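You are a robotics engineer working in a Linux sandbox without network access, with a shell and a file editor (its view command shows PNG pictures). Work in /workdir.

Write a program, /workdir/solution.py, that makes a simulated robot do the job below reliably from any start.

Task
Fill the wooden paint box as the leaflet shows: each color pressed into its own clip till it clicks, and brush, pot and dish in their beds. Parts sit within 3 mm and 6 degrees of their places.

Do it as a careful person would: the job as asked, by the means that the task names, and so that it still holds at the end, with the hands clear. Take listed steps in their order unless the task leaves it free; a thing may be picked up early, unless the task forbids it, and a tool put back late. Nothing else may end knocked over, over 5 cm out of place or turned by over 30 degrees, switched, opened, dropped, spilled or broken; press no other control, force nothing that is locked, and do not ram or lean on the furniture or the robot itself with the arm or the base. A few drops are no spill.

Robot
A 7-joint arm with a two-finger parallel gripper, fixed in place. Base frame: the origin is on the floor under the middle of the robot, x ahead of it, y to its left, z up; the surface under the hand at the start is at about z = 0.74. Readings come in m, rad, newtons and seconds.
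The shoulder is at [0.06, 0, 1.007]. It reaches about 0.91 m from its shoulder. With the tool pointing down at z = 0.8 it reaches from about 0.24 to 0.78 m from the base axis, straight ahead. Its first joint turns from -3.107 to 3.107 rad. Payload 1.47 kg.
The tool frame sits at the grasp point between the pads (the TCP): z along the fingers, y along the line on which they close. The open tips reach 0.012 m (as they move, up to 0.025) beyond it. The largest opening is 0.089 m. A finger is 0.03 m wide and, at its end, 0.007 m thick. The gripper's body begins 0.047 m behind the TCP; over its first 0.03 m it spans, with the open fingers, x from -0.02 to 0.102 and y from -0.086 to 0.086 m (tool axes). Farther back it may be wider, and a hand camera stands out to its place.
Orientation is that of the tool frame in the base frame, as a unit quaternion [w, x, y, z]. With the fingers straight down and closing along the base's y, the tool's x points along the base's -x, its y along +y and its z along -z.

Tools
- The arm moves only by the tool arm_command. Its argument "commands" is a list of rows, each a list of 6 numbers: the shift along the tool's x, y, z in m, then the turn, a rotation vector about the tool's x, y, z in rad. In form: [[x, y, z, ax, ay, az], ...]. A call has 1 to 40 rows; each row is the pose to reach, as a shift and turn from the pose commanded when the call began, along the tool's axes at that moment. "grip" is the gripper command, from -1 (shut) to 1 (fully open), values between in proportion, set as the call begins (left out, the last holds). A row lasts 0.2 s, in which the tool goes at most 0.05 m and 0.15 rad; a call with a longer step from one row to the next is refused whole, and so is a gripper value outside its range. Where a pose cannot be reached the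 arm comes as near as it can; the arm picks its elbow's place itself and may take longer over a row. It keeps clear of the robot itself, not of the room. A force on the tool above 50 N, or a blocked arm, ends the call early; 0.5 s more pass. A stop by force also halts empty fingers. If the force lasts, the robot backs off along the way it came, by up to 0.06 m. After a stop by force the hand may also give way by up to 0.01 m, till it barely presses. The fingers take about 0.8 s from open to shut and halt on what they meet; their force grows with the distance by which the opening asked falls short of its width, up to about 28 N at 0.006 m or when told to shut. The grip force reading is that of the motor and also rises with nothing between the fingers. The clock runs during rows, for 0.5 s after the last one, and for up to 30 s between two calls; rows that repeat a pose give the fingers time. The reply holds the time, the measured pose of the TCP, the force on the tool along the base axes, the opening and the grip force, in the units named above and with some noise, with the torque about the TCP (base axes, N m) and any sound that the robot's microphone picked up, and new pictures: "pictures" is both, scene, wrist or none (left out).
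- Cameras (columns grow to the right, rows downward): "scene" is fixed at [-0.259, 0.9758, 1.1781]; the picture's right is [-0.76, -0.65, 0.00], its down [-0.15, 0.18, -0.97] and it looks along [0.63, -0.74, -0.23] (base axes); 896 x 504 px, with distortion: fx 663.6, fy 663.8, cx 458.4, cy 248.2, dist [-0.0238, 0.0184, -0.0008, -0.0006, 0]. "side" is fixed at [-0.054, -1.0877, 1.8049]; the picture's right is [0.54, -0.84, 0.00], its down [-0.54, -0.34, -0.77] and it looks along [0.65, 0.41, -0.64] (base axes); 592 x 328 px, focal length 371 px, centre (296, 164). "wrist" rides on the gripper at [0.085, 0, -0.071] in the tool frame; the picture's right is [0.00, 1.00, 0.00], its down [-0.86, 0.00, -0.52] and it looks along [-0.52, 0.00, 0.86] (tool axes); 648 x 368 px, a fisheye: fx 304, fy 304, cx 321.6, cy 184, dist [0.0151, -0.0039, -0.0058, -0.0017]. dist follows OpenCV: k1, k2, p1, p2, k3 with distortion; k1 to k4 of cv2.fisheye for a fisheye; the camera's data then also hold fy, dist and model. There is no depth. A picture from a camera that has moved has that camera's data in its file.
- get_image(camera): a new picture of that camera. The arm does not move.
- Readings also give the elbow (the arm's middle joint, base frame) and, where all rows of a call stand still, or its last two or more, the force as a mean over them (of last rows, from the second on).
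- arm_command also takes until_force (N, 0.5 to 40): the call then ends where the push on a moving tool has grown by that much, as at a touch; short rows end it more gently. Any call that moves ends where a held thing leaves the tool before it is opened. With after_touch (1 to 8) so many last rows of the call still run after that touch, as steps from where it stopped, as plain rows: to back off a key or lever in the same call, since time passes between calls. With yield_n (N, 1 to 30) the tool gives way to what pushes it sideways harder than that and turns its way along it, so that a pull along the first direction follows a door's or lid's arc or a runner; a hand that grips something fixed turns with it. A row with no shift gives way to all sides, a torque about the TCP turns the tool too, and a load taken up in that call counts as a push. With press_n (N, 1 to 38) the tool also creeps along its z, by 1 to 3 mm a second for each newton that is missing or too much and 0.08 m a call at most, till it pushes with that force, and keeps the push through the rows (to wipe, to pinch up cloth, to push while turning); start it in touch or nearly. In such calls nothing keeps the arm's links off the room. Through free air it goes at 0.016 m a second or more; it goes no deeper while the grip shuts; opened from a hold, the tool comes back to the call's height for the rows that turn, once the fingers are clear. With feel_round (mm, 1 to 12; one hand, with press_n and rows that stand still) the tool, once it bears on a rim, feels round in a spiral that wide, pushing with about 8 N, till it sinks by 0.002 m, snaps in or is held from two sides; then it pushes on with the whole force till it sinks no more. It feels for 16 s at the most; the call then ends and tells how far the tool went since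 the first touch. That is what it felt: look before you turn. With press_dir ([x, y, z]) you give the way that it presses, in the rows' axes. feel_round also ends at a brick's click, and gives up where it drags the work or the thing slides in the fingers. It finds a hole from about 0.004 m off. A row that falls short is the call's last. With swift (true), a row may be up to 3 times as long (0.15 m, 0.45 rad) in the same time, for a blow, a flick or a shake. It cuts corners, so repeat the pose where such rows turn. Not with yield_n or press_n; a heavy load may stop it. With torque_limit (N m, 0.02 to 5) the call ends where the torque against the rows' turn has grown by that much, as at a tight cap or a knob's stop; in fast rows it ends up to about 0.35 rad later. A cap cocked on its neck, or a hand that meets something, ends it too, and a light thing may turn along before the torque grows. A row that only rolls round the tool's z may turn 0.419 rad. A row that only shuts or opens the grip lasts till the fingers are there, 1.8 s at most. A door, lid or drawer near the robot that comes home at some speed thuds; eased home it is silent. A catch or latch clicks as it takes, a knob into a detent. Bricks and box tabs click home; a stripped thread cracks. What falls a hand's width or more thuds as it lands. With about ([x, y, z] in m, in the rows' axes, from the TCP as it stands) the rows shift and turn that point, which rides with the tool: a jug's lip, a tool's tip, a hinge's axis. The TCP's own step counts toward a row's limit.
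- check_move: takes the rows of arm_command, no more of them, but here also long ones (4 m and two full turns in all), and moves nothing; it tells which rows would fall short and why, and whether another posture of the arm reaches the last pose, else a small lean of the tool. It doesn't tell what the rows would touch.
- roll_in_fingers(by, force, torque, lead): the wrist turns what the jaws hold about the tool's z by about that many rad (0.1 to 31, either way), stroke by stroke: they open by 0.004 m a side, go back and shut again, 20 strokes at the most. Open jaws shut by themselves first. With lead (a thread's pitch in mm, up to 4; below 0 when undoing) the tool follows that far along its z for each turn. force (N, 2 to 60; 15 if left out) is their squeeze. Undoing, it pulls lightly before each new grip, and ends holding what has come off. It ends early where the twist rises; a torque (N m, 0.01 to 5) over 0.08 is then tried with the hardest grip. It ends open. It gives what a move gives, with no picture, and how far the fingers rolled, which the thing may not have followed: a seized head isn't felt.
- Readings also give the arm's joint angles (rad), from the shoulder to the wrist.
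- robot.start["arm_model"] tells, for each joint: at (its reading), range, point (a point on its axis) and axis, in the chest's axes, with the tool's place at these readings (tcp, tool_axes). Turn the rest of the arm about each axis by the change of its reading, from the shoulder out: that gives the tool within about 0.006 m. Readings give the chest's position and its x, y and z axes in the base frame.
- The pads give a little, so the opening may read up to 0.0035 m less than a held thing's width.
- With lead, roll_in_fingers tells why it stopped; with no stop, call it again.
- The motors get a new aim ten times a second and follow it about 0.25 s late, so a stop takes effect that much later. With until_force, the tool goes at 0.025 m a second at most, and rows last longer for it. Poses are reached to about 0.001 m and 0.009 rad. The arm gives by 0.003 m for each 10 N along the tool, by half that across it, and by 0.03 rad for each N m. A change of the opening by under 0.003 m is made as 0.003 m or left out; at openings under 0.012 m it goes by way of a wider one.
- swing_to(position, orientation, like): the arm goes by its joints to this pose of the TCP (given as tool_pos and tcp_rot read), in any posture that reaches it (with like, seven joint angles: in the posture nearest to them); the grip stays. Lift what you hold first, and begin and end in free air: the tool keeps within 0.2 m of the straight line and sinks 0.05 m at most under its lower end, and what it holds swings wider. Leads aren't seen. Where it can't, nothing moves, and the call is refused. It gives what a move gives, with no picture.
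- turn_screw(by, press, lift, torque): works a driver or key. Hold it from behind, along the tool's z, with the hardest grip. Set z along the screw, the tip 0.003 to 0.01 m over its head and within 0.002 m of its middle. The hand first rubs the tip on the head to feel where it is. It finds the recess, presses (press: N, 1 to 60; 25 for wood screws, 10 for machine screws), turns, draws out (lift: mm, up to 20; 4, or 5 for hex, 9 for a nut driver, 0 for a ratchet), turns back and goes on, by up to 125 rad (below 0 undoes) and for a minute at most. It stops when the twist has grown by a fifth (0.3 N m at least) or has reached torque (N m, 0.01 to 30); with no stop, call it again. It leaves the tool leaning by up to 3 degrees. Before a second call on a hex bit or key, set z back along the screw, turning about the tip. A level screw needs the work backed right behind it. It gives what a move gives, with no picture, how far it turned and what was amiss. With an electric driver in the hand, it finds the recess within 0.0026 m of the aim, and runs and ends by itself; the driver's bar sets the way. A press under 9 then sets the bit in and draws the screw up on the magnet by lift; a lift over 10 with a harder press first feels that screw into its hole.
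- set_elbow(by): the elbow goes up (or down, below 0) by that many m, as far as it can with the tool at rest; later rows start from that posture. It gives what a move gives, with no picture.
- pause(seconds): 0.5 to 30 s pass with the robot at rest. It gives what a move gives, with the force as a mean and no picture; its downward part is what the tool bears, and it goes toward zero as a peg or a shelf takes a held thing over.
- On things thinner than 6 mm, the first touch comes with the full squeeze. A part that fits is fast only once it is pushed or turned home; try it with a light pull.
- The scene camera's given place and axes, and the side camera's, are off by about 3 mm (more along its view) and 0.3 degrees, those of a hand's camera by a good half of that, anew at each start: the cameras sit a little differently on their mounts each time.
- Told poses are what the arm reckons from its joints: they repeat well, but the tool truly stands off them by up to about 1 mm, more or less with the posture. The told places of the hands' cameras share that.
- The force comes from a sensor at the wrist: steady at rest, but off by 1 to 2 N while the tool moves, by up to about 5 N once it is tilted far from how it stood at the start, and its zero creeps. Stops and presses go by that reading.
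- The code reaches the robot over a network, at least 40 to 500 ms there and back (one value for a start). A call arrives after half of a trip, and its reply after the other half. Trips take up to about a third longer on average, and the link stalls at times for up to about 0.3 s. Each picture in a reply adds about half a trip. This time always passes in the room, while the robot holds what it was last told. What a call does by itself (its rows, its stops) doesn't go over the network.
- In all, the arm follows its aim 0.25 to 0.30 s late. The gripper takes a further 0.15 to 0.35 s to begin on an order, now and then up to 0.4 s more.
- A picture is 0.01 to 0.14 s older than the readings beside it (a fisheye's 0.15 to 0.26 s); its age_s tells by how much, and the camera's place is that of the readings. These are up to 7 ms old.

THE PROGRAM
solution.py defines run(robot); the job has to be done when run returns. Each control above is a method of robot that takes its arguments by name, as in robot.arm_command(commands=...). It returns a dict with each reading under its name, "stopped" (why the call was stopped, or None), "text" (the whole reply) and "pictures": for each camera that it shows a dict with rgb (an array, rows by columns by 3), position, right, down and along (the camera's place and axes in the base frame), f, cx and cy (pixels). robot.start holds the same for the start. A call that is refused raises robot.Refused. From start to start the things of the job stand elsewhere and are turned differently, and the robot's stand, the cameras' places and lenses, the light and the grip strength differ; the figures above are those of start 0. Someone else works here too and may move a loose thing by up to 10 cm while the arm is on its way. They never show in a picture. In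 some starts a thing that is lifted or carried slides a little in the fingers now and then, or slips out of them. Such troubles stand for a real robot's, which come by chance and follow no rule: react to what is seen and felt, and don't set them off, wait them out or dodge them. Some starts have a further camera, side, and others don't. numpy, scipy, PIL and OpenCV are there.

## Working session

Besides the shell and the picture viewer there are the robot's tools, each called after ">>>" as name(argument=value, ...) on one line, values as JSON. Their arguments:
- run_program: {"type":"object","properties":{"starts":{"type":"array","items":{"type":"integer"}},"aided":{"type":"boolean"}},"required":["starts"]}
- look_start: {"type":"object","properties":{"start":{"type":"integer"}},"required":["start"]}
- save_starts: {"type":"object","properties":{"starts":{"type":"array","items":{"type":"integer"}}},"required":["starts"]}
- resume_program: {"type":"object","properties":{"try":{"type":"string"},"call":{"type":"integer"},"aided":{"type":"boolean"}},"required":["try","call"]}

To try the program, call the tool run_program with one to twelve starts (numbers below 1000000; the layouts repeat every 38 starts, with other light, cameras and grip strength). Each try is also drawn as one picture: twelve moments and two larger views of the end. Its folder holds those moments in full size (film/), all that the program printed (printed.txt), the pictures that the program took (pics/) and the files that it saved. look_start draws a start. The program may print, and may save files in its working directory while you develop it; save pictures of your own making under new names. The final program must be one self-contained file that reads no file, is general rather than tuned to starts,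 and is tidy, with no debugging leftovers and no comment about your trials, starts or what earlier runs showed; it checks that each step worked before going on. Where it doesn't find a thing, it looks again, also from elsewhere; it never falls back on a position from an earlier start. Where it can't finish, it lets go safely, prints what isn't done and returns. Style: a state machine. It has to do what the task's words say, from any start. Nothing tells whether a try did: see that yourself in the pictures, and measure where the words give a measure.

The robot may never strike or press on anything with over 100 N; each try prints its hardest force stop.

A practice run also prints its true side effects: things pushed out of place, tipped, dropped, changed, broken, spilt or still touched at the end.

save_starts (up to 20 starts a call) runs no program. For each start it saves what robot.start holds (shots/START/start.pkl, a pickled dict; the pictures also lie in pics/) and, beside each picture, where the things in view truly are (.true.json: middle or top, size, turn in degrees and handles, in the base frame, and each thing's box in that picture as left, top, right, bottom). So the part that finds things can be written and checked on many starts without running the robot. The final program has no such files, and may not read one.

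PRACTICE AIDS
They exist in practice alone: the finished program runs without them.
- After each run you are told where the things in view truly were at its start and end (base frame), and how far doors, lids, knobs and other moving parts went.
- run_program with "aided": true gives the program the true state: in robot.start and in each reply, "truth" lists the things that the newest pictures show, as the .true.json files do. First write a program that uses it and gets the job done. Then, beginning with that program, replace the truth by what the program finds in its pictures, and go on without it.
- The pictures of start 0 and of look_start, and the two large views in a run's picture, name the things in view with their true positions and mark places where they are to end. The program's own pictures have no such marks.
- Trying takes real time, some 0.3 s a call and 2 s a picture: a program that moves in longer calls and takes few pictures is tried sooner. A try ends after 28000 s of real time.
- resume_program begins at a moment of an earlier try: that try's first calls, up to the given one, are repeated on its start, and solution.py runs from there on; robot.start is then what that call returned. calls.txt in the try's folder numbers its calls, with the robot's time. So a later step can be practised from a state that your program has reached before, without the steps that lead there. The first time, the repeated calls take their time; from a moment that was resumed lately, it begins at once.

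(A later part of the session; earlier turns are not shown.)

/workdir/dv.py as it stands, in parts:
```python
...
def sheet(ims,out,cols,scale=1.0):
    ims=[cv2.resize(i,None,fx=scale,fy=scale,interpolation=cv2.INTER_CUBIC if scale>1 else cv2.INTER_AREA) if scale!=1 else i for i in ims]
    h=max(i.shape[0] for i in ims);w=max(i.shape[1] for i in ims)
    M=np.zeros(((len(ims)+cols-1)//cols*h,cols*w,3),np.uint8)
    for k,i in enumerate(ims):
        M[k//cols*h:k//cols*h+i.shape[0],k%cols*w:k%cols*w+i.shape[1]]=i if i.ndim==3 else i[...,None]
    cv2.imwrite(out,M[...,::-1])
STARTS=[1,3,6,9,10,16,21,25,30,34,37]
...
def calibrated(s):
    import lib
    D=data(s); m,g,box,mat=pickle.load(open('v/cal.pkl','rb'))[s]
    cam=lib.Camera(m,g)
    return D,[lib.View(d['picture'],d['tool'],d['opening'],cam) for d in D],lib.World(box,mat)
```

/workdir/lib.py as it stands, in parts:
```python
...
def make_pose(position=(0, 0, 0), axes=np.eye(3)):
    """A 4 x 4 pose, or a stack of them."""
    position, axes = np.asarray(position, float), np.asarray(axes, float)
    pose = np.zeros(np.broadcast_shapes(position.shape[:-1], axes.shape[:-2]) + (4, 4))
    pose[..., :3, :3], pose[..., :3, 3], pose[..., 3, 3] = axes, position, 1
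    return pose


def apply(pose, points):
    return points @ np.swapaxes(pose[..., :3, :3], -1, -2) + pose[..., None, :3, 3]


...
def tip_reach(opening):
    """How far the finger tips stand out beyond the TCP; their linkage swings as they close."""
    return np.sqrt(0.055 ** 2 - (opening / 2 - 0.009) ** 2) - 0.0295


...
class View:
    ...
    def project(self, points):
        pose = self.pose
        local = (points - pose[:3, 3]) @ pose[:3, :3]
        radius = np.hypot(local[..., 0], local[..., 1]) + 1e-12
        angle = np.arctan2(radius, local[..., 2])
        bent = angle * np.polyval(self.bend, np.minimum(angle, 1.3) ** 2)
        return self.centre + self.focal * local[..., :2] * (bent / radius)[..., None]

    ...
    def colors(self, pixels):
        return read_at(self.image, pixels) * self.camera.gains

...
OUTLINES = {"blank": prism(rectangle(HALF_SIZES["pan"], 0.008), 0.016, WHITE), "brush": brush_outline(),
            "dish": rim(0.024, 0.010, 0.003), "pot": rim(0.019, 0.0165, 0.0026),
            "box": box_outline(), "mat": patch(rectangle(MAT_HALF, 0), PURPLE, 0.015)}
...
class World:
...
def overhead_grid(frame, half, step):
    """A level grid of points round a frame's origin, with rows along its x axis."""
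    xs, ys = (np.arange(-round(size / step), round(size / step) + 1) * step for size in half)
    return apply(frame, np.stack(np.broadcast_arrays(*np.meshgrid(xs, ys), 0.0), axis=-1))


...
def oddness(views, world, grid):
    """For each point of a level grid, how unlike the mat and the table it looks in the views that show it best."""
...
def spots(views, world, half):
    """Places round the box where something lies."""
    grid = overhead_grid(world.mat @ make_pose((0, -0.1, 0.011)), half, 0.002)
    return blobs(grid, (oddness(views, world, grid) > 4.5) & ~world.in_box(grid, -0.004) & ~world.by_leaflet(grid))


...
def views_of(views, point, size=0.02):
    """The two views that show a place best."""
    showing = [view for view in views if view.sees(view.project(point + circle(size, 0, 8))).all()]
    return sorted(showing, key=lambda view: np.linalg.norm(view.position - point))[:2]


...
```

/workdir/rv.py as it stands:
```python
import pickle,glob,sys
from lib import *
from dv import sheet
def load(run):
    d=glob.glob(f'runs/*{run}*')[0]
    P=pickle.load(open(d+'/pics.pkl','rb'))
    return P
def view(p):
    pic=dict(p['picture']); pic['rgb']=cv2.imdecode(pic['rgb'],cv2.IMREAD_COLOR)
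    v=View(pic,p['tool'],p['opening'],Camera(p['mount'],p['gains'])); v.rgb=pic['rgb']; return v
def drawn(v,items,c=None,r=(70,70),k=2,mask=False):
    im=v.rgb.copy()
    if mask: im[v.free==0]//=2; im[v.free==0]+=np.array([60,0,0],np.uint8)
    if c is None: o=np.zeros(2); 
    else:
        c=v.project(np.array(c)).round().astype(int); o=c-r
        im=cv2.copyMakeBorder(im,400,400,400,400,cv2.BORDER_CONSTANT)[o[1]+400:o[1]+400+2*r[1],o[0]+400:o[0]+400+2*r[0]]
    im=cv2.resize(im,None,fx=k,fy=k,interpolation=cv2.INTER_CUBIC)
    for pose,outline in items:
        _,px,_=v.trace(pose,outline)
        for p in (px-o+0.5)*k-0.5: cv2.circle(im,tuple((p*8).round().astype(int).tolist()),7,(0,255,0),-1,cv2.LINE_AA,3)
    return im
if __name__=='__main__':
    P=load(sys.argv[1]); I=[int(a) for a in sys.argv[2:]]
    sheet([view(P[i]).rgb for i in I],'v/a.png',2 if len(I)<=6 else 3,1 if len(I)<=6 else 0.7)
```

View /workdir/v/a.png

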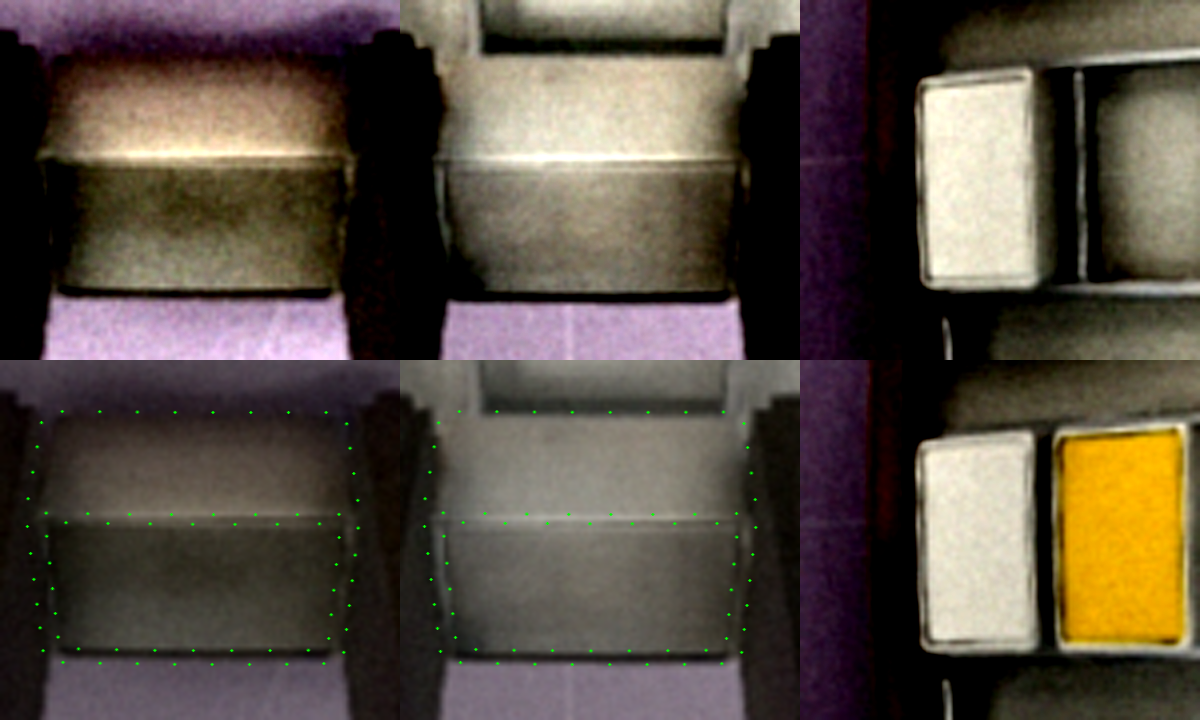

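```bash
cd /workdir; python - <<'E'
from rv import *
from dv import calibrated,STARTS
def fingers(v,opening):
    out=[]
    for z in (0.004,0.008,0.012):
        ys=np.arange(-0.07,0.0701,0.0001)
        pts=apply(v.tool,np.column_stack([np.full_like(ys,0.015),ys,np.full_like(ys,tip_reach(opening)-z)]))
        g=v.colors(v.project(pts)).mean(1); d=np.gradient(cv2.GaussianBlur(g[:,None],(0,0),2)[:,0])
        o=opening/2+0.007; w=lambda c:np.abs(ys-c)<0.004
        a=ys[np.where(w(-o),d,0).argmin()]; b=ys[np.where(w(o),d,0).argmax()]
        out.append(((a+b)*500,(b-a-opening)*500))
    return np.median(out,0).round(2)
P=load('011_start0')
for i,p in enumerate(P):
    if i in(1,2,3,4,5,6,7,39,40,41,42,43,47,48,49,62,63,64,68,69,70,80,81,91,92): print(i,p['state'][:8],round(p['opening'],3),fingers(view(dict(p,mount=P[-1]['mount'])),p['opening']),end=' | ')
print()
for s in STARTS:
    D,V,W=calibrated(s); F=np.array([fingers(v,d['opening']) for v,d in zip(V,D)]); print(s,np.median(F,0),np.percentile(F[:,0],[20,80]).round(2),(V[0].camera.mount[:3,3]*1e3).round(1))
E
```

```text
1 find_the 0.089 [-0.8   9.05] | 2 find_the 0.089 [1.9  8.45] | 3 find_the 0.089 [1.85 7.5 ] | 4 find_the 0.089 [1.3  6.25] | 5 find_the 0.089 [2.   8.25] | 6 survey N 0.089 [1.85 7.7 ] | 7 survey N 0.089 [2.2  8.15] | 39 inspect  0.089 [-1.85  8.7 ] | 40 inspect  0.089 [1.95 6.95] | 41 take whi 0.043 [-0.6   8.15] | 42 take whi 0.032 [-0.75  7.55] | 43 carry wh 0.032 [-0.85  7.35] | 47 take yel 0.043 [0.35 8.25] | 48 take yel 0.032 [0.3  7.55] | 49 carry ye 0.032 [-1.    7.35] | 62 take yel 0.043 [-0.6  8.2] | 63 take yel 0.032 [-0.5  7.4] | 64 carry ye 0.032 [-1.1   7.35] | 68 take ora 0.043 [-0.1   8.25] | 69 take ora 0.032 [-0.05  7.55] | 70 carry or 0.032 [-0.8  7.4] | 80 take red 0.032 [-0.4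  7.4] | 81 carry re 0.032 [-0.9  7.3] | 91 take pin 0.032 [-1.5  7.1] | 92 carry pi 0.032 [-1.35  7.35] | 
1 [0.65 7.35] [-1.35  1.62] [ 0.2 -0.3 -3.1]
3 [0.6   7.375] [-0.5  1.7] [ 0.1  1.2 -0.5]
6 [0.1 8. ] [-1.1   1.59] [ 1.3  0.4 -1.5]
9 [-0.475  7.675] [-1.79  1.15] [ 0.3  0.5 -1.1]
10 [0.575 8.2  ] [-0.52  1.5 ] [-1.   0.7 -1.9]
16 [-0.275  7.275] [-1.65  1.62] [ 0.3 -0.4  3.9]
21 [0.525 8.025] [-1.07  1.35] [ 1.1 -2.4 -1.4]
25 [-0.625  7.3  ] [-1.57  1.37] [-0.1  0.7 -4.1]
30 [-0.525  7.65 ] [-1.42  0.62] [0.6 0.2 2. ]
34 [0.85  8.125] [-0.72  1.57] [ 2.7  0.2 -3.6]
37 [-0.15   8.025] [-1.7  1.8] [-0.7 -1.1  0.1]
```

```bash
cd /workdir; grep -m2 "doubts" runs/011_start0/log.txt | cut -c1-700; awk '/== inspect brown/,/== take brown/' runs/011_start0/log.txt | grep -v "      pic" | cut -c1-140 | head -40; python - <<'E'
from rv import *
P=load('011_start0'); ims=[]
pot=np.array([0.7114,-0.1066,0.7657]); W=World(P[39]['box'],P[39]['mat'])
I=[i for i,p in enumerate(P) if p['state'].startswith('clarify') and i<40 and np.linalg.norm((p['tool'][:3,3]-pot)[:2])<0.05]; print(I)
sv=[view(p) for p in P if p['state'].startswith('survey None')][:12]
S=spots(sv,W,(0.55,0.32)); print([((q-pot)*1e3).round() for q in S if np.linalg.norm(q-pot)<0.06])
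for i in I: ims.append(drawn(view(P[i]),[(make_pose(pot),OUTLINES['pot'])],pot,(70,70),2))
for v in views_of(sv,pot): ims.append(drawn(v,[],pot,(70,70),2))
J=[i for i,p in enumerate(P) if p['state'].startswith('inspect brown')][:2]
for i in J: ims.append(drawn(view(P[i]),[],[0.5676,0.4021,0.7567],(140,140),1))
g=overhead_grid(W.mat@make_pose((0,-0.1,0.011)),(0.55,0.32),0.002); ims.append(cv2.resize(np.clip(oddness(sv,W,g)*30,0,255).astype(np.uint8),None,fx=.5,fy=.5)[...,None].repeat(3,2))
sheet(ims,'v/a.png',4)
E
```

```text
   doubts [[0.1914, -0.0339, 0.7597], [0.1917, -0.2339, 0.7597], [0.1918, -0.2979, 0.7597], [0.191, 0.2901, 0.7597], [0.1909, 0.3561, 0.7597], [0.1908, 0.4061, 0.7597], [0.1907, 0.4841, 0.7597]]
   doubts [[0.1922, -0.2356, 0.7597], [0.1918, 0.3584, 0.7597]]
== inspect brown t 1665.2 call 715
== survey brown t 1677.6 call 718
== clarify brown t 1724.2 call 731
   thing brush [0.6759, 0.3151, 0.7585] tilt 2 None None
   thing pan [0.5528, 0.3158, 0.7567] tilt 0 [0.4022, -0.3593, -0.5784] brown
   thing pan [0.5031, 0.3947, 0.7567] tilt 0 [0.0222, -0.0005, -1.2265] black
   thing pan [0.3512, -0.1257, 0.7477] tilt 0 [-0.0187, 0.0461, -0.2642] grey
   thing dish [0.6352, -0.1974, 0.7587] tilt 0 None None
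   doubts [[0.1922, -0.2356, 0.7597], [0.1918, 0.3584, 0.7597]]
== inspect brown t 1777.5 call 743
   thing pan [0.5525, 0.316, 0.7567] tilt 0 [0.4815, -0.68, -0.7968] brown
== take brown t 1790.3 call 746
== inspect brown t 1820.2 call 758
   thing pan [0.5128, 0.249, 0.7567] tilt 0 [0.4725, -0.6646, -0.7814] brown
== take brown t 1831.1 call 761
[]
[]
```

View /workdir/v/a.png

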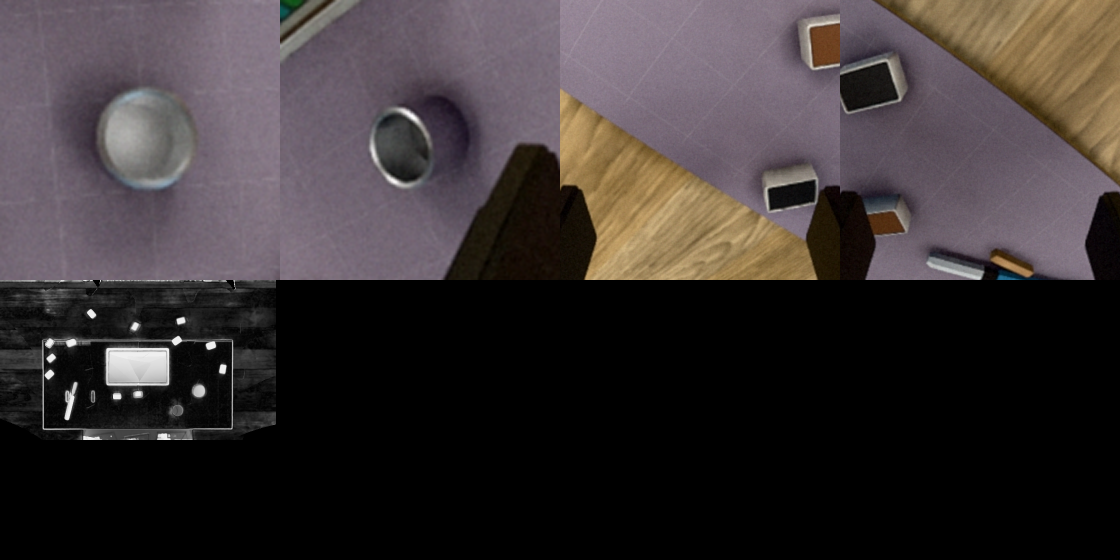

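```bash
cd /workdir && cat mk.sh && wc -l src/*.py && cat src/a_head.py src/b_view.py
```

```text
cd /workdir; cat src/a_head.py src/b_view.py src/c_outline.py src/d_world.py src/d2_sight.py src/d3_things.py src/d4_grasp.py > lib.py
cat lib.py src/e_arm.py src/f_job.py > clean.py
cat clean.py src/z_dev.py $1 > solution.py
python -c "import ast;ast.parse(open('solution.py').read())"
  194 src/a_head.py
   88 src/b_view.py
  143 src/c_outline.py
   56 src/d2_sight.py
  229 src/d3_things.py
  199 src/d4_grasp.py
  193 src/d_world.py
   92 src/e_arm.py
  350 src/f_job.py
   59 src/z_dev.py
 1603 total
"""Fill the watercolor box as its leaflet shows, using the wrist camera, touch and hearing."""
import functools
import itertools
from collections import Counter
from dataclasses import dataclass, field

import cv2
import numpy as np
from scipy.optimize import linear_sum_assignment
from scipy.spatial.transform import Rotation

# The kit, in metres. The box frame has its origin under the middle of the box,
# x along the box toward the ring beds, y toward the leaflet and z up.
FAR_ROW = ("white", "yellow", "orange", "red", "pink", "purple")
NEAR_ROW = ("blue", "teal", "green", "brown", "grey", "black")
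COLORS = FAR_ROW + NEAR_ROW
LEAFLET_ORDER = COLORS + ("brush", "dish", "pot")
PLACES = {name: (-0.096 + 0.025 * (i % 6), 0.029 if i < 6 else -0.029) for i, name in enumerate(COLORS)}
PLACES.update(brush=(-0.0315, 0.0), dish=(0.080, -0.029), pot=(0.080, 0.030))
HALF_SIZES = {"pan": np.array([0.011, 0.016, 0.008]), "brush": np.array([0.076, 0.006, 0.006]),
              "dish": np.array([0.024, 0.024, 0.010]), "pot": np.array([0.019, 0.019, 0.017])}
PAINT_HALF = np.array([0.0097, 0.0147, 0.0075])
BRUSH_BAND = (0.0195, 0.032)
# A paint's tint: log red / green, log blue / green, and log brightness against the pan's white rim.
TINTS = {"white": (0, 0, 0.17), "yellow": (0.15, -1.6, -0.1), "orange": (0.55, -1.0, -0.2), "red": (1.4, -0.1, -0.55),
         "pink": (0.5, 0.25, 0), "purple": (0.6, 0.95, -0.4), "blue": (-0.7, 0.65, -0.4), "teal": (-1.3, 0, -0.4),
         "green": (-0.85, -0.65, -0.5), "brown": (0.45, -0.5, -0.75), "grey": (0, 0.05, -0.2), "black": (0, 0.05, -1.3)}
BOX_HALF = np.array([0.123, 0.070])
BOX_HEIGHT, BOX_WALL, BOX_FLOOR, CLIP_TOP = 0.020, 0.008, 0.012, 0.017
MAT_HALF, MAT_THICKNESS, MAT_FROM_BOX = np.array([0.38, 0.18]), 0.009, 0.075
REST_PLACES, REST_HALF = ((-0.280, 0.045), (-0.180, 0.045)), np.array([0.005, 0.020, 0.008])
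LEAFLET_HALF, LEAFLET_LEAN = np.array([0.21, 0.15]), np.radians(31)
ROUGH_TABLE_HEIGHT = 0.74
FALLEN = np.radians(55)

# The robot.
SHOULDER = np.array([0.06, 0.0, 1.007])
WRIST_BACK, WRIST_SIDE, WRIST_REACH = 0.247, 0.076, (0.15, 0.640)
CAMERA_PLACE, CAMERA_AXIS = np.array([0.085, 0.0, -0.071]), np.array([-0.52, 0.0, 0.854])
FULL_OPENING = 0.089
DOWN_STIFFNESS, SIDE_STIFFNESS = 2400, 6700
MAX_TWIST = np.radians(155)
UP = np.array([0.0, 0.0, 1.0])


# ---------------------------------------------------------------- poses

def unit(vector):
    return vector / (np.linalg.norm(vector, axis=-1, keepdims=True) + 1e-12)


def wrap(angle):
    return (angle + np.pi) % (2 * np.pi) - np.pi


def turn(rotvec):
    return Rotation.from_rotvec(np.array(rotvec, float)).as_matrix()


def rotvec_of(axes):
    return Rotation.from_matrix(np.array(axes)).as_rotvec()


def make_pose(position=(0, 0, 0), axes=np.eye(3)):
    """A 4 x 4 pose, or a stack of them."""
    position, axes = np.asarray(position, float), np.asarray(axes, float)
    pose = np.zeros(np.broadcast_shapes(position.shape[:-1], axes.shape[:-2]) + (4, 4))
    pose[..., :3, :3], pose[..., :3, 3], pose[..., 3, 3] = axes, position, 1
    return pose


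def apply(pose, points):
    return points @ np.swapaxes(pose[..., :3, :3], -1, -2) + pose[..., None, :3, 3]


def shifted(pose, shift):
    return make_pose(pose[..., :3, 3] + shift, pose[..., :3, :3])


def turned_about(pose, point, rotvec):
    spin = turn(rotvec)
    return make_pose(point + spin @ (pose[:3, 3] - point), spin @ pose[:3, :3])


def level(heading):
    return np.array([np.cos(heading), np.sin(heading), 0.0])


def heading_of(vector):
    return np.arctan2(vector[1], vector[0])


def azimuth(point):
    return heading_of(point - SHOULDER)


def angle_between(a, b):
    return np.arccos(np.clip(np.sum(unit(a) * unit(b), axis=-1), -1, 1))


def swing(start, end):
    """The shortest turn, as a rotation vector, from one direction to another."""
    return unit(np.cross(start, end)) * angle_between(start, end)


def pointing_down(heading):
    """Tool axes with the fingers down and the camera standing out toward this heading."""
    return np.column_stack([level(heading), level(heading - np.pi / 2), -UP])


def lean_and_twist(tool):
    """The tool's lean from straight down, and the camera's heading off the outward direction."""
    lean = swing(-UP, tool[:3, 2])
    return lean, wrap(heading_of(turn(-lean) @ tool[:3, 0]) - azimuth(tool[:3, 3]))


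def twist_allowed(tool):
    return abs(lean_and_twist(tool)[1]) < MAX_TWIST


def tip_reach(opening):
    """How far the finger tips stand out beyond the TCP; their linkage swings as they close."""
    return np.sqrt(0.055 ** 2 - (opening / 2 - 0.009) ** 2) - 0.0295


def block_points(low, high, spacing):
    """Points on the surface of an upright block."""
    ticks = [np.linspace(a, b, max(2, int(np.ceil(abs(b - a) / spacing)) + 1)) for a, b in zip(low, high)]
    grid = np.array(list(itertools.product(*ticks)))
    return grid[(np.isclose(grid, low) | np.isclose(grid, high)).any(axis=1)]


def finger_blocks(opening):
    """Tip, shank and linkage of both fingers, as (low, high) corners in the tool frame."""
    pad, tip = opening / 2, tip_reach(opening)
    parts = [((-0.015, pad, tip - 0.018), (0.015, pad + 0.007, tip)),
             ((-0.015, pad, tip - 0.040), (0.015, pad + 0.012, tip - 0.018)),
             ((-0.017, pad - 0.003, tip - 0.058), (0.017, pad + 0.024, tip - 0.040)),
             ((-0.020, pad - 0.003, tip - 0.090), (0.020, pad + 0.042, tip - 0.055))]
    return [(np.array(low) * (1, side, 1), np.array(high) * (1, side, 1)) for side in (1, -1) for low, high in parts]


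@functools.lru_cache(64)
def fingertip_points(opening):
    blocks = finger_blocks(opening)
    return np.vstack([block_points(*blocks[i], 0.0075) for i in (0, 1, 4, 5)])


@functools.lru_cache(64)
def hand_points(opening):
    """Points on the linkage, palm, camera and wrist."""
    blocks = finger_blocks(opening)
    return np.vstack([block_points(*blocks[i], 0.025) for i in (2, 3, 6, 7)]
                     + [block_points((0.04, -0.025, -0.11), (0.102, 0.025, -0.047), 0.025),
                        block_points((-0.04, -0.055, -0.16), (0.04, 0.055, -0.07), 0.045),
                        block_points((-0.05, -0.05, -0.30), (0.05, 0.05, -0.16), 0.05)])


def wrist_centre(tools):
    along = tools[..., :3, 2]
    bend = tools[..., :3, 3] - WRIST_BACK * along
    inward = SHOULDER - bend
    return bend + WRIST_SIDE * unit(inward - np.sum(inward * along, -1, keepdims=True) * along)


def reachable(tools):
    wrist = wrist_centre(tools) - SHOULDER
    stretch = np.linalg.norm(wrist, axis=-1)
    outward = unit((tools[..., :3, 3] - SHOULDER) * (1, 1, 0))
    return (stretch > WRIST_REACH[0]) & (stretch < WRIST_REACH[1]) & (np.sum(wrist * outward, -1) > 0.1)


def line_between(start, goal, step=0.045, spin=0.13):
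    """Tool poses from start to goal that never twist the wrist through its stop."""
    (lean_a, twist_a), (lean_b, twist_b) = lean_and_twist(start), lean_and_twist(goal)
    a, b = start[:3, 3], goal[:3, 3]
    nearest = min(np.hypot(*(a - SHOULDER)[:2]), np.hypot(*(b - SHOULDER)[:2]), 0.3)
    heading_a = azimuth(a) + twist_a
    heading_b = azimuth(b) + twist_b

    def at(share):
        offset = a + share * (b - a) - SHOULDER
        offset[:2] *= max(1.0, nearest / np.hypot(*offset[:2]))
        lean = turn(lean_a + share * (lean_b - lean_a))
        return make_pose(SHOULDER + offset, lean @ pointing_down(heading_a + share * (heading_b - heading_a)))

    angle = np.hypot(heading_b - heading_a, np.linalg.norm(lean_b - lean_a))
    length = np.linalg.norm(np.diff([at(s)[:3, 3] for s in np.linspace(0, 1, 9)], axis=0), axis=1).max() * 8
    count = int(max(1, np.ceil(length / step), np.ceil(angle * 1.1 / spin)))
    return [at(k / count) for k in range(1, count + 1)]


class Setback(Exception):
    """A step did not work; the state machine decides how to go on."""


# ---------------------------------------------------------------- the wrist camera

WHITE, BLUE, PURPLE = np.eye(3)


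@dataclass
class Camera:
    """What has been learned about the wrist camera: how it sits on its mount, and its color cast."""
    mount: np.ndarray = field(default_factory=lambda: np.eye(4))
    gains: np.ndarray = field(default_factory=lambda: np.ones(3, np.float32))


class View:
    """A wrist picture with its fisheye model, the tool's pose and a mask of what the fingers leave free."""

    def __init__(self, picture, tool, opening, camera):
        self.tool, self.camera = tool, camera
        self.focal = np.array([picture["f"], picture.get("fy", picture["f"])])
        self.centre = np.array([picture["cx"], picture["cy"]])
        self.bend = np.r_[picture["dist"][::-1], 1]
        told_axes = Rotation.from_matrix(np.column_stack([picture[k] for k in ("right", "down", "along")]))
        self.told = make_pose(picture["position"], told_axes.as_matrix())
        self.image = cv2.GaussianBlur(picture["rgb"].astype(np.float32), (0, 0), 0.7)
        self.free = self.free_pixels(opening)

    @property
    def pose(self):
        return self.told @ self.camera.mount

    @property
    def position(self):
        return self.pose[:3, 3]

    def project(self, points):
        pose = self.pose
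        local = (points - pose[:3, 3]) @ pose[:3, :3]
        radius = np.hypot(local[..., 0], local[..., 1]) + 1e-12
        angle = np.arctan2(radius, local[..., 2])
        bent = angle * np.polyval(self.bend, np.minimum(angle, 1.3) ** 2)
        return self.centre + self.focal * local[..., :2] * (bent / radius)[..., None]

    def free_pixels(self, opening):
        rows, columns = np.indices(self.image.shape[:2])
        free = (np.hypot(columns - self.centre[0], rows - self.centre[1]) < 1.02 * self.focal[0]).astype(np.uint8)
        free[:2] = free[-2:] = free[:, :2] = free[:, -2:] = 0
        for low, high in finger_blocks(opening):
            outline = self.project(apply(self.tool, block_points(low, high, 0.02)))
            cv2.fillConvexPoly(free, cv2.convexHull(outline.round().astype(np.int32)), 0)
        return cv2.erode(free, np.ones((3, 3), np.uint8))

    def sees(self, pixels):
        return read_at(self.free, pixels, cv2.INTER_NEAREST) > 0

    def colors(self, pixels):
        return read_at(self.image, pixels) * self.camera.gains

    def trace(self, pose, outline):
        """The samples of an outline that face the camera, their pixels, and their normals, as long as they look."""
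        eye = (self.position - pose[:3, 3]) @ pose[:3, :3] - outline[:, 0]
        own, beyond = np.sum(outline[:, 2:4] * eye[:, None], axis=-1).T
        better_lit = (outline[:, 4] @ WHITE > 0) & ((outline[:, 2] - outline[:, 3]) @ pose[2, :3] > 0.45)
        samples = outline[(own > 0) & ((beyond <= 0) | better_lit)]
        pixels = self.project(apply(pose, samples[:, 0]))
        steps = self.project(apply(pose, samples[:, 0] + samples[:, 1])) - pixels
        return samples, pixels, steps[:, ::-1] * (1, -1)

    def steps_across(self, pixels, normals, cues, width=1.2):
        """How much each cue rises across these pixels, and how bright it is there."""
        ahead, behind = (self.colors(pixels + side * width * unit(normals)) for side in (1, -1))
        return np.sum((cues_of(ahead) - cues_of(behind)) * cues, axis=-1), (ahead + behind) @ np.full(3, 1 / 6) + 20


def cues_of(colors):
    """How white, how blue and how purple these colors are."""
    red, green, blue = np.moveaxis(colors, -1, 0)
    least, most = np.minimum(np.minimum(red, green), blue), np.maximum(np.maximum(red, green), blue)
    return np.stack([least - 0.5 * (most - least), blue - red, blue - green], axis=-1)


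def read_at(image, pixels, method=cv2.INTER_LINEAR):
    """The image's values at any array of (column, row) places; zero outside it."""
    flat = pixels.reshape(-1, 2)
    padded = np.zeros((len(flat) // 256 + 1, 256, 2), np.float32)
    padded.reshape(-1, 2)[:len(flat)] = flat
    values = cv2.remap(image, padded, None, method).reshape((-1,) + image.shape[2:])
    return values[:len(flat)].reshape(pixels.shape[:-1] + image.shape[2:])
```

```bash
cd /workdir && cat src/c_outline.py src/d_world.py
```

```text
# ---------------------------------------------------------------- outlines, and fitting them to pictures
# An outline is an array of samples: point, step along the edge, normal of the edge's own face, normal of the
# face beyond it, and the cue that is stronger on the own face. A sample shows where only its own face is seen.

def edge(start, end, own, beyond, cue, spacing=0.004):
    count = max(1, round(np.linalg.norm(end - start) / spacing))
    points = start + (np.arange(count)[:, None] + 0.5) / count * (end - start)
    return np.stack(np.broadcast_arrays(points, (end - start) / count, own, beyond, cue), axis=1)


def rectangle(half, height):
    return np.array([[x * half[0], y * half[1], height] for x, y in ((1, 1), (-1, 1), (-1, -1), (1, -1))])


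def circle(radius, height, count=32):
    return np.array([radius * level(2 * np.pi * (k + 0.5) / count) for k in range(count)]) + height * UP


def sides(corners):
    """Start, end and outward normal of each side of a level polygon."""
    ends = np.roll(corners, -1, axis=0)
    return list(zip(corners, ends, unit(np.cross(ends - corners, UP))))


def patch(corners, cue, spacing=0.004):
    """The border of a region on a top face."""
    return np.vstack([edge(a, b, UP, -UP, cue, spacing) for a, b, _ in sides(corners)])


def prism(corners, depth, cue):
    """The silhouette of a solid that reaches down from this top face."""
    walls, down, edges = sides(corners), -depth * UP, []
    for (_, _, before), (a, b, wall) in zip(walls[-1:] + walls, walls):
        for start, end, left, right in ((a, b, UP, wall), (a + down, b + down, wall, -UP), (a + down, a, before, wall)):
            edges += [edge(start, end, left, right, cue), edge(end, start, right, left, cue)]
    return np.vstack(edges)


def rim(radius, height, width):
    return np.vstack([patch(circle(radius, height), WHITE), patch(circle(radius - width, height), -WHITE)])


def brush_outline():
    length, radius = HALF_SIZES["brush"][0], 0.0062
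    body = prism(circle(radius, length, 16), 2 * length, WHITE)
    body[body[:, 0, 2] < BRUSH_BAND[1], 4] = -WHITE
    body[body[:, 0, 2] < BRUSH_BAND[0], 4] = BLUE
    band = [edge(a, b, wall, -wall, cue) for place, cue in zip(BRUSH_BAND, (-BLUE, WHITE))
            for a, b, wall in sides(circle(radius, place, 16))]
    outline = np.vstack([body] + band)
    outline[:, :4] = outline[:, :4] @ turn((0, np.pi / 2, 0)).T
    return outline


def box_outline():
    inner, rounded_top = BOX_HALF - BOX_WALL, BOX_HEIGHT - 0.0013
    return np.vstack([edge(a, b, UP, out, -WHITE) for a, b, out in sides(rectangle(BOX_HALF, rounded_top))]
                     + [edge(b, a, UP, -out, -WHITE) for a, b, out in sides(rectangle(inner, rounded_top))]
                     + [edge(b, a, -out, out, -WHITE) for a, b, out in sides(rectangle(inner, BOX_FLOOR))])


PAINTS = {"pan": patch(rectangle(PAINT_HALF, PAINT_HALF[2]), -WHITE),
          "white": patch(rectangle(PAINT_HALF - 0.0004, PAINT_HALF[2]), WHITE)}
OUTLINES = {"blank": prism(rectangle(HALF_SIZES["pan"], 0.008), 0.016, WHITE), "brush": brush_outline(),
            "dish": rim(0.024, 0.010, 0.003), "pot": rim(0.019, 0.0165, 0.0026),
            "box": box_outline(), "mat": patch(rectangle(MAT_HALF, 0), PURPLE, 0.015)}
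OUTLINES.update({look: np.vstack([OUTLINES["blank"], paint]) for look, paint in PAINTS.items()})


def support(views, pose, outline, shifts=np.zeros((1, 3)), slack=0.6):
    """For each shift of the pose: the length of outline that the pictures confirm, and the length in view (pixels)."""
    confirmed, shown = np.zeros((2, len(shifts)))
    for view in views:
        samples, pixels, normals = view.trace(pose, outline)
        pixels = pixels + (view.project(pose[:3, 3] + shifts) - view.project(pose[:3, 3]))[:, None]
        tried = pixels + np.array([-slack, slack])[:, None, None, None] * unit(normals)
        rise, brightness = view.steps_across(tried, normals, samples[:, 4], 1.2)
        lengths = view.sees(pixels) * np.linalg.norm(normals, axis=1)
        confirmed += np.sum(lengths * np.tanh(np.maximum(rise / brightness, 0).max(axis=0) / 0.12), axis=1)
        shown += lengths.sum(axis=1)
    return confirmed, shown


def merit(confirmed, shown):
    return confirmed - 0.45 * shown


def edge_offsets(view, samples, pixels, normals, reach):
    """How far along its normal the picture's edge lies from each sample, and how much that is to be trusted."""
    ticks = np.arange(-reach - 0.5, reach + 0.6, 0.5)
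    across = unit(normals)
    lines = pixels + ticks[:, None, None] * across
    strips = lines + np.array([-0.3, 0, 0.3])[:, None, None, None] * normals[:, ::-1] * (1, -1)
    rise, brightness = (value.mean(axis=0) for value in view.steps_across(strips, normals, samples[:, 4], 0.75))
    peaks = (rise[1:-1] >= rise[:-2]) & (rise[1:-1] > rise[2:])
    best = 1 + np.argmax(peaks * rise[1:-1] / (1 + (ticks[1:-1, None] / reach) ** 2), axis=0)
    each = np.arange(len(pixels))
    before, top, after = (rise[best + k, each] for k in (-1, 0, 1))
    offsets = ticks[best] + 0.25 * np.clip((after - before) / np.maximum(2 * top - before - after, 1e-6), -1, 1)
    trust = np.tanh(np.maximum(top, 0) / brightness[best, each] / 0.08) ** 2 * peaks[best - 1, each]
    return offsets, trust * view.sees(lines[best, each]) * view.sees(pixels)


def adjust(place, spreads, views, outline, reaches):
    """Finds the values, each within about its spread of zero, for which place(values, view) fits the pictures."""
    spreads = np.asarray(spreads, float)
    values, nudges = np.zeros(len(spreads)), np.eye(len(spreads)) * 0.01
    for reach in reaches:
        found = []
        for view in views:
            samples, pixels, normals = view.trace(place(values * spreads, view), outline)
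            poses = np.array([place((values + nudge) * spreads, view) for nudge in nudges])
            slopes = np.sum((view.project(apply(poses, samples[:, 0])) - pixels) * unit(normals), axis=-1).T / 0.01
            found.append((slopes, *edge_offsets(view, samples, pixels, normals, reach)))
        slopes, offsets, trust = (np.concatenate(part) for part in zip(*found))
        step = np.zeros(len(spreads))
        for tolerance in np.geomspace(reach, 0.25 * reach, 6):
            weighted = slopes.T * trust / (1 + ((offsets - slopes @ step) / tolerance) ** 2)
            step = np.linalg.solve(weighted @ slopes + np.eye(len(spreads)), weighted @ offsets - values)
        values += step
    return values * spreads


def nudged(pose, values):
    return make_pose(pose[:3, 3] + values[:3], turn(values[3:6]) @ pose[:3, :3])


FREE = (0.01, 0.01, 0.005, 0.2, 0.2, 0.3)
LEANING = (0.01, 0.01, 0, 0.05, 0.05, 0.3)
LEVEL = (0.01, 0.01, 0.002, 0, 0, 0.3)
FLAT = (0.01, 0.01, 0, 0, 0, 0.3)


def refine(views, pose, outline, spreads, reaches=(4, 3, 2, 2)):
    return nudged(pose, adjust(lambda values, view: nudged(pose, values), spreads, views, outline, reaches))


def quality(views, pose, outline):
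    """The share of an outline that the pictures confirm."""
    confirmed, shown = support(views, pose, outline)
    return confirmed[0] / (shown[0] + 30)


# ---------------------------------------------------------------- the table and what stands on it

def kind_of(name):
    return name if name in HALF_SIZES else "pan"


def height_of(kind, axes):
    """How far the middle of a thing lies over its lowest point."""
    half, upward = HALF_SIZES[kind], np.abs(axes[..., 2, :])
    if kind == "brush":
        return half[0] * upward[..., 0] + half[1]
    if kind == "pan":
        return upward @ half
    return half[0] * np.hypot(upward[..., 0], upward[..., 1]) + half[2] * upward[..., 2]


def body_points(kind):
    half = HALF_SIZES[kind]
    if kind in ("dish", "pot"):
        return np.vstack([circle(half[0], side * half[2], 12) for side in (1, -1)])
    return block_points(-half, half, 0.012)


def block_distance(points, pose, half):
    """Signed distance of points from a block."""
    beyond = np.abs((points - pose[:3, 3]) @ pose[:3, :3]) - half
    return np.linalg.norm(np.maximum(beyond, 0), axis=-1) + np.minimum(beyond.max(axis=-1), 0)


def within(points, pose, half):
    return (np.abs(((points - pose[:3, 3]) @ pose[:3, :3])[..., :2]) < half[:2]).all(axis=-1)


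@dataclass(eq=False)
class Thing:
    """A loose part. Its look names the outline that fits it; a pan has a tint once its paint has been seen."""
    look: str
    pose: np.ndarray
    tint: np.ndarray = None

    @property
    def kind(self):
        return kind_of(self.look)

    @property
    def position(self):
        return self.pose[:3, 3]

    @property
    def tilt(self):
        return angle_between(self.pose[:3, 2], UP)


@dataclass
class World:
    box: np.ndarray
    mat: np.ndarray
    loose: list = field(default_factory=list)
    seated: list = field(default_factory=list)
    doubts: list = field(default_factory=list)

    @property
    def mat_height(self):
        return self.mat[2, 3]

    def on_mat(self, points, margin=0.0):
        return within(points, self.mat, MAT_HALF - margin)

    def in_box(self, points, margin=0.0):
        return within(points, self.box, BOX_HALF - margin)

    def by_leaflet(self, points):
        return within(points, self.mat @ make_pose((0, MAT_HALF[1] + 0.192, 0)), np.array([LEAFLET_HALF[0] + 0.01, 0.2]))

    def ground(self, points):
        return self.mat_height + np.where(self.in_box(points), BOX_FLOOR, np.where(self.on_mat(points), 0, -MAT_THICKNESS))

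    def levels_near(self, point, size):
        """The heights on which a thing of this size may rest near the point."""
        around = point + circle(size, 0, 12)
        heights = set(self.ground(around).round(5))
        if self.in_box(point, -0.01):
            heights |= {self.mat_height + CLIP_TOP, self.mat_height + BOX_FLOOR + 2 * HALF_SIZES["pan"][2]}
        if any(block_distance(point, *rest) < size for rest in self.rests()):
            heights.add(self.mat_height + REST_HALF[2])
        return sorted(heights)

    def leans_near(self, point, size):
        """How a thing may lean near the point, off the mat's edge or on the box, as (turn, heights of its foot)."""
        if self.in_box(point, -size):
            return [(0.45 * level(k * np.pi / 4), self.levels_near(point, size)) for k in range(8)]
        offset = (point - self.mat[:3, 3]) @ self.mat[:3, :3]
        return [(angle * np.cross(UP, np.sign(offset[axis]) * self.mat[:3, axis]), [self.mat_height - MAT_THICKNESS])
                for axis in (0, 1) if -0.006 < abs(offset[axis]) - MAT_HALF[axis] < size for angle in (0.35, 0.52)]

    def place_of(self, name):
        return self.box @ make_pose((*PLACES[name], BOX_FLOOR + HALF_SIZES[kind_of(name)][2]))

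    def named(self, name):
        """The loose thing that goes by this name, or None. Pans share out the colors that are still missing."""
        things = [thing for thing in self.loose if thing.kind == kind_of(name)]
        if name not in COLORS:
            return things[-1] if things else None
        missing = [color for color in COLORS if color not in self.seated]
        costs = np.full((len(missing), len(things) + len(missing)), 0.7)
        for (row, color), (column, thing) in itertools.product(enumerate(missing), enumerate(things)):
            costs[row, column] = 0.6 if thing.tint is None else tint_gap(thing.tint, color)
        column = linear_sum_assignment(costs)[1][missing.index(name)]
        return things[column] if column < len(things) else None

    def rests(self):
        return [(self.mat @ make_pose((*place, 0)), REST_HALF) for place in REST_PLACES]

    def kit(self, without=None):
        """The seated and the loose things, as (pose, half size) blocks."""
        return ([(self.place_of(name), HALF_SIZES[kind_of(name)]) for name in self.seated]
                + [(thing.pose, HALF_SIZES[thing.kind]) for thing in self.loose if thing is not without])

    def parts(self, without=None):
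        return self.rests() + self.kit(without)

    def explains(self, point, margin):
        """Whether something known stands at this point of the table."""
        column = point + np.arange(-0.02, 0.02, 0.004)[:, None] * UP
        return any(block_distance(column, *part).min() < margin for part in self.parts())

    def furniture(self):
        """The box, the leaflet on its easel and the room beside the table."""
        foot = make_pose((0, MAT_HALF[1] - 0.004, -MAT_THICKNESS), turn((-LEAFLET_LEAN, 0, 0)))
        blocks = [(self.mat @ foot @ make_pose((0, 0.1, LEAFLET_HALF[1])), np.insert(LEAFLET_HALF, 1, 0.1) + 0.004),
                  (self.mat @ make_pose((MAT_HALF[0] + 0.43, 0, 0)), np.array([0.2, 2, 0.25])),
                  (self.box, np.r_[BOX_HALF, CLIP_TOP])]
        for axis, side in itertools.product((0, 1), (1, -1)):
            middle, half = np.zeros(3), np.r_[BOX_HALF, BOX_HEIGHT]
            middle[axis], half[axis] = side * (BOX_HALF[axis] - BOX_WALL / 2), BOX_WALL / 2
            blocks.append((self.box @ make_pose(middle), half))
        return blocks

    def obstacles(self, without=None):
        table = (self.mat @ make_pose((0, 0, -MAT_THICKNESS - 0.1)), np.array([2, 2, 0.1]))
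        mat = (self.mat @ make_pose((0, 0, -0.1)), np.r_[MAT_HALF, 0.1])
        return [table, mat] + self.furniture() + self.parts(without)

    def roomy(self, tools, opening, load=None, margin=0.012):
        """Which tool poses are in reach and well clear of everything, with the points of a load in the hand."""
        groups = [hand_points(opening), fingertip_points(opening)] + ([] if load is None else [load])
        gaps = np.min([clearance(tools, points, self.obstacles()) for points in groups], axis=0)
        return reachable(np.asarray(tools)) & (gaps > margin)

    def route(self, start, goal, opening, load=None):
        """Tool poses from start to goal, by way of higher and nearer ones where the direct line is blocked."""
        def via(tool, rise, pull):
            return shifted(tool, rise * UP - pull * level(azimuth(tool[:3, 3])) * (np.hypot(*tool[:2, 3]) > 0.55))

        detours = [(0, 0), (0.03, 0), (0.03, 0.05), (0.07, 0), (0.06, 0.1), (0.12, 0.1), (0.12, 0.2)]
        for margin, (rise, pull) in itertools.product((0.012, 0.003), detours):
            stops = [start, via(start, rise, pull), via(goal, rise, pull), goal] if rise else [start, goal]
            pairs = list(zip(stops, stops[1:]))
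            fine = [pose for a, b in pairs for pose in line_between(a, b, 0.015)]
            if self.roomy(fine, opening, load, margin).all():
                return [pose for a, b in pairs for pose in line_between(a, b)]
        raise Setback("no clear way there")

    def viewpoint(self, target, heading, distance=0.1635, leans=(0, 10, 20, 30, 40, -10)):
        """A tool pose whose camera looks at the target from about this side, leaning outward only as far as it must."""
        for aside, lean, farther in itertools.product((0, 0.45, -0.45, 0.9, -0.9), np.radians(leans), (0, 0.025)):
            axes = pointing_down(heading + aside)
            tool = make_pose(target - axes @ (CAMERA_PLACE + (distance + farther) * CAMERA_AXIS), axes)
            tool = turned_about(tool, target, lean * level(azimuth(target) - np.pi / 2))
            if twist_allowed(tool) and self.roomy([tool], FULL_OPENING, margin=0.014)[0]:
                return tool
        return None


def tint_gap(tint, color):
    """How unlike a paint color this tint is; strong tints vary more."""
    wanted = np.array(TINTS[color])
    return np.linalg.norm(tint - wanted) / (1 + 0.5 * np.linalg.norm(wanted))


def clearance(tools, points, blocks):
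    """For each tool pose, the least distance of these tool-frame points from the blocks, up to 5 cm."""
    cloud = apply(np.asarray(tools), points)
    middles = cloud.mean(axis=-2)
    size = np.linalg.norm(points - points.mean(axis=0), axis=1).max()
    least = np.full(cloud.shape[:-2], 0.05)
    for pose, half in blocks:
        near = block_distance(middles, pose, half) < size + 0.05
        if near.any():
            least[near] = np.minimum(least[near], block_distance(cloud[near], pose, half).min(axis=-1))
    return least
```

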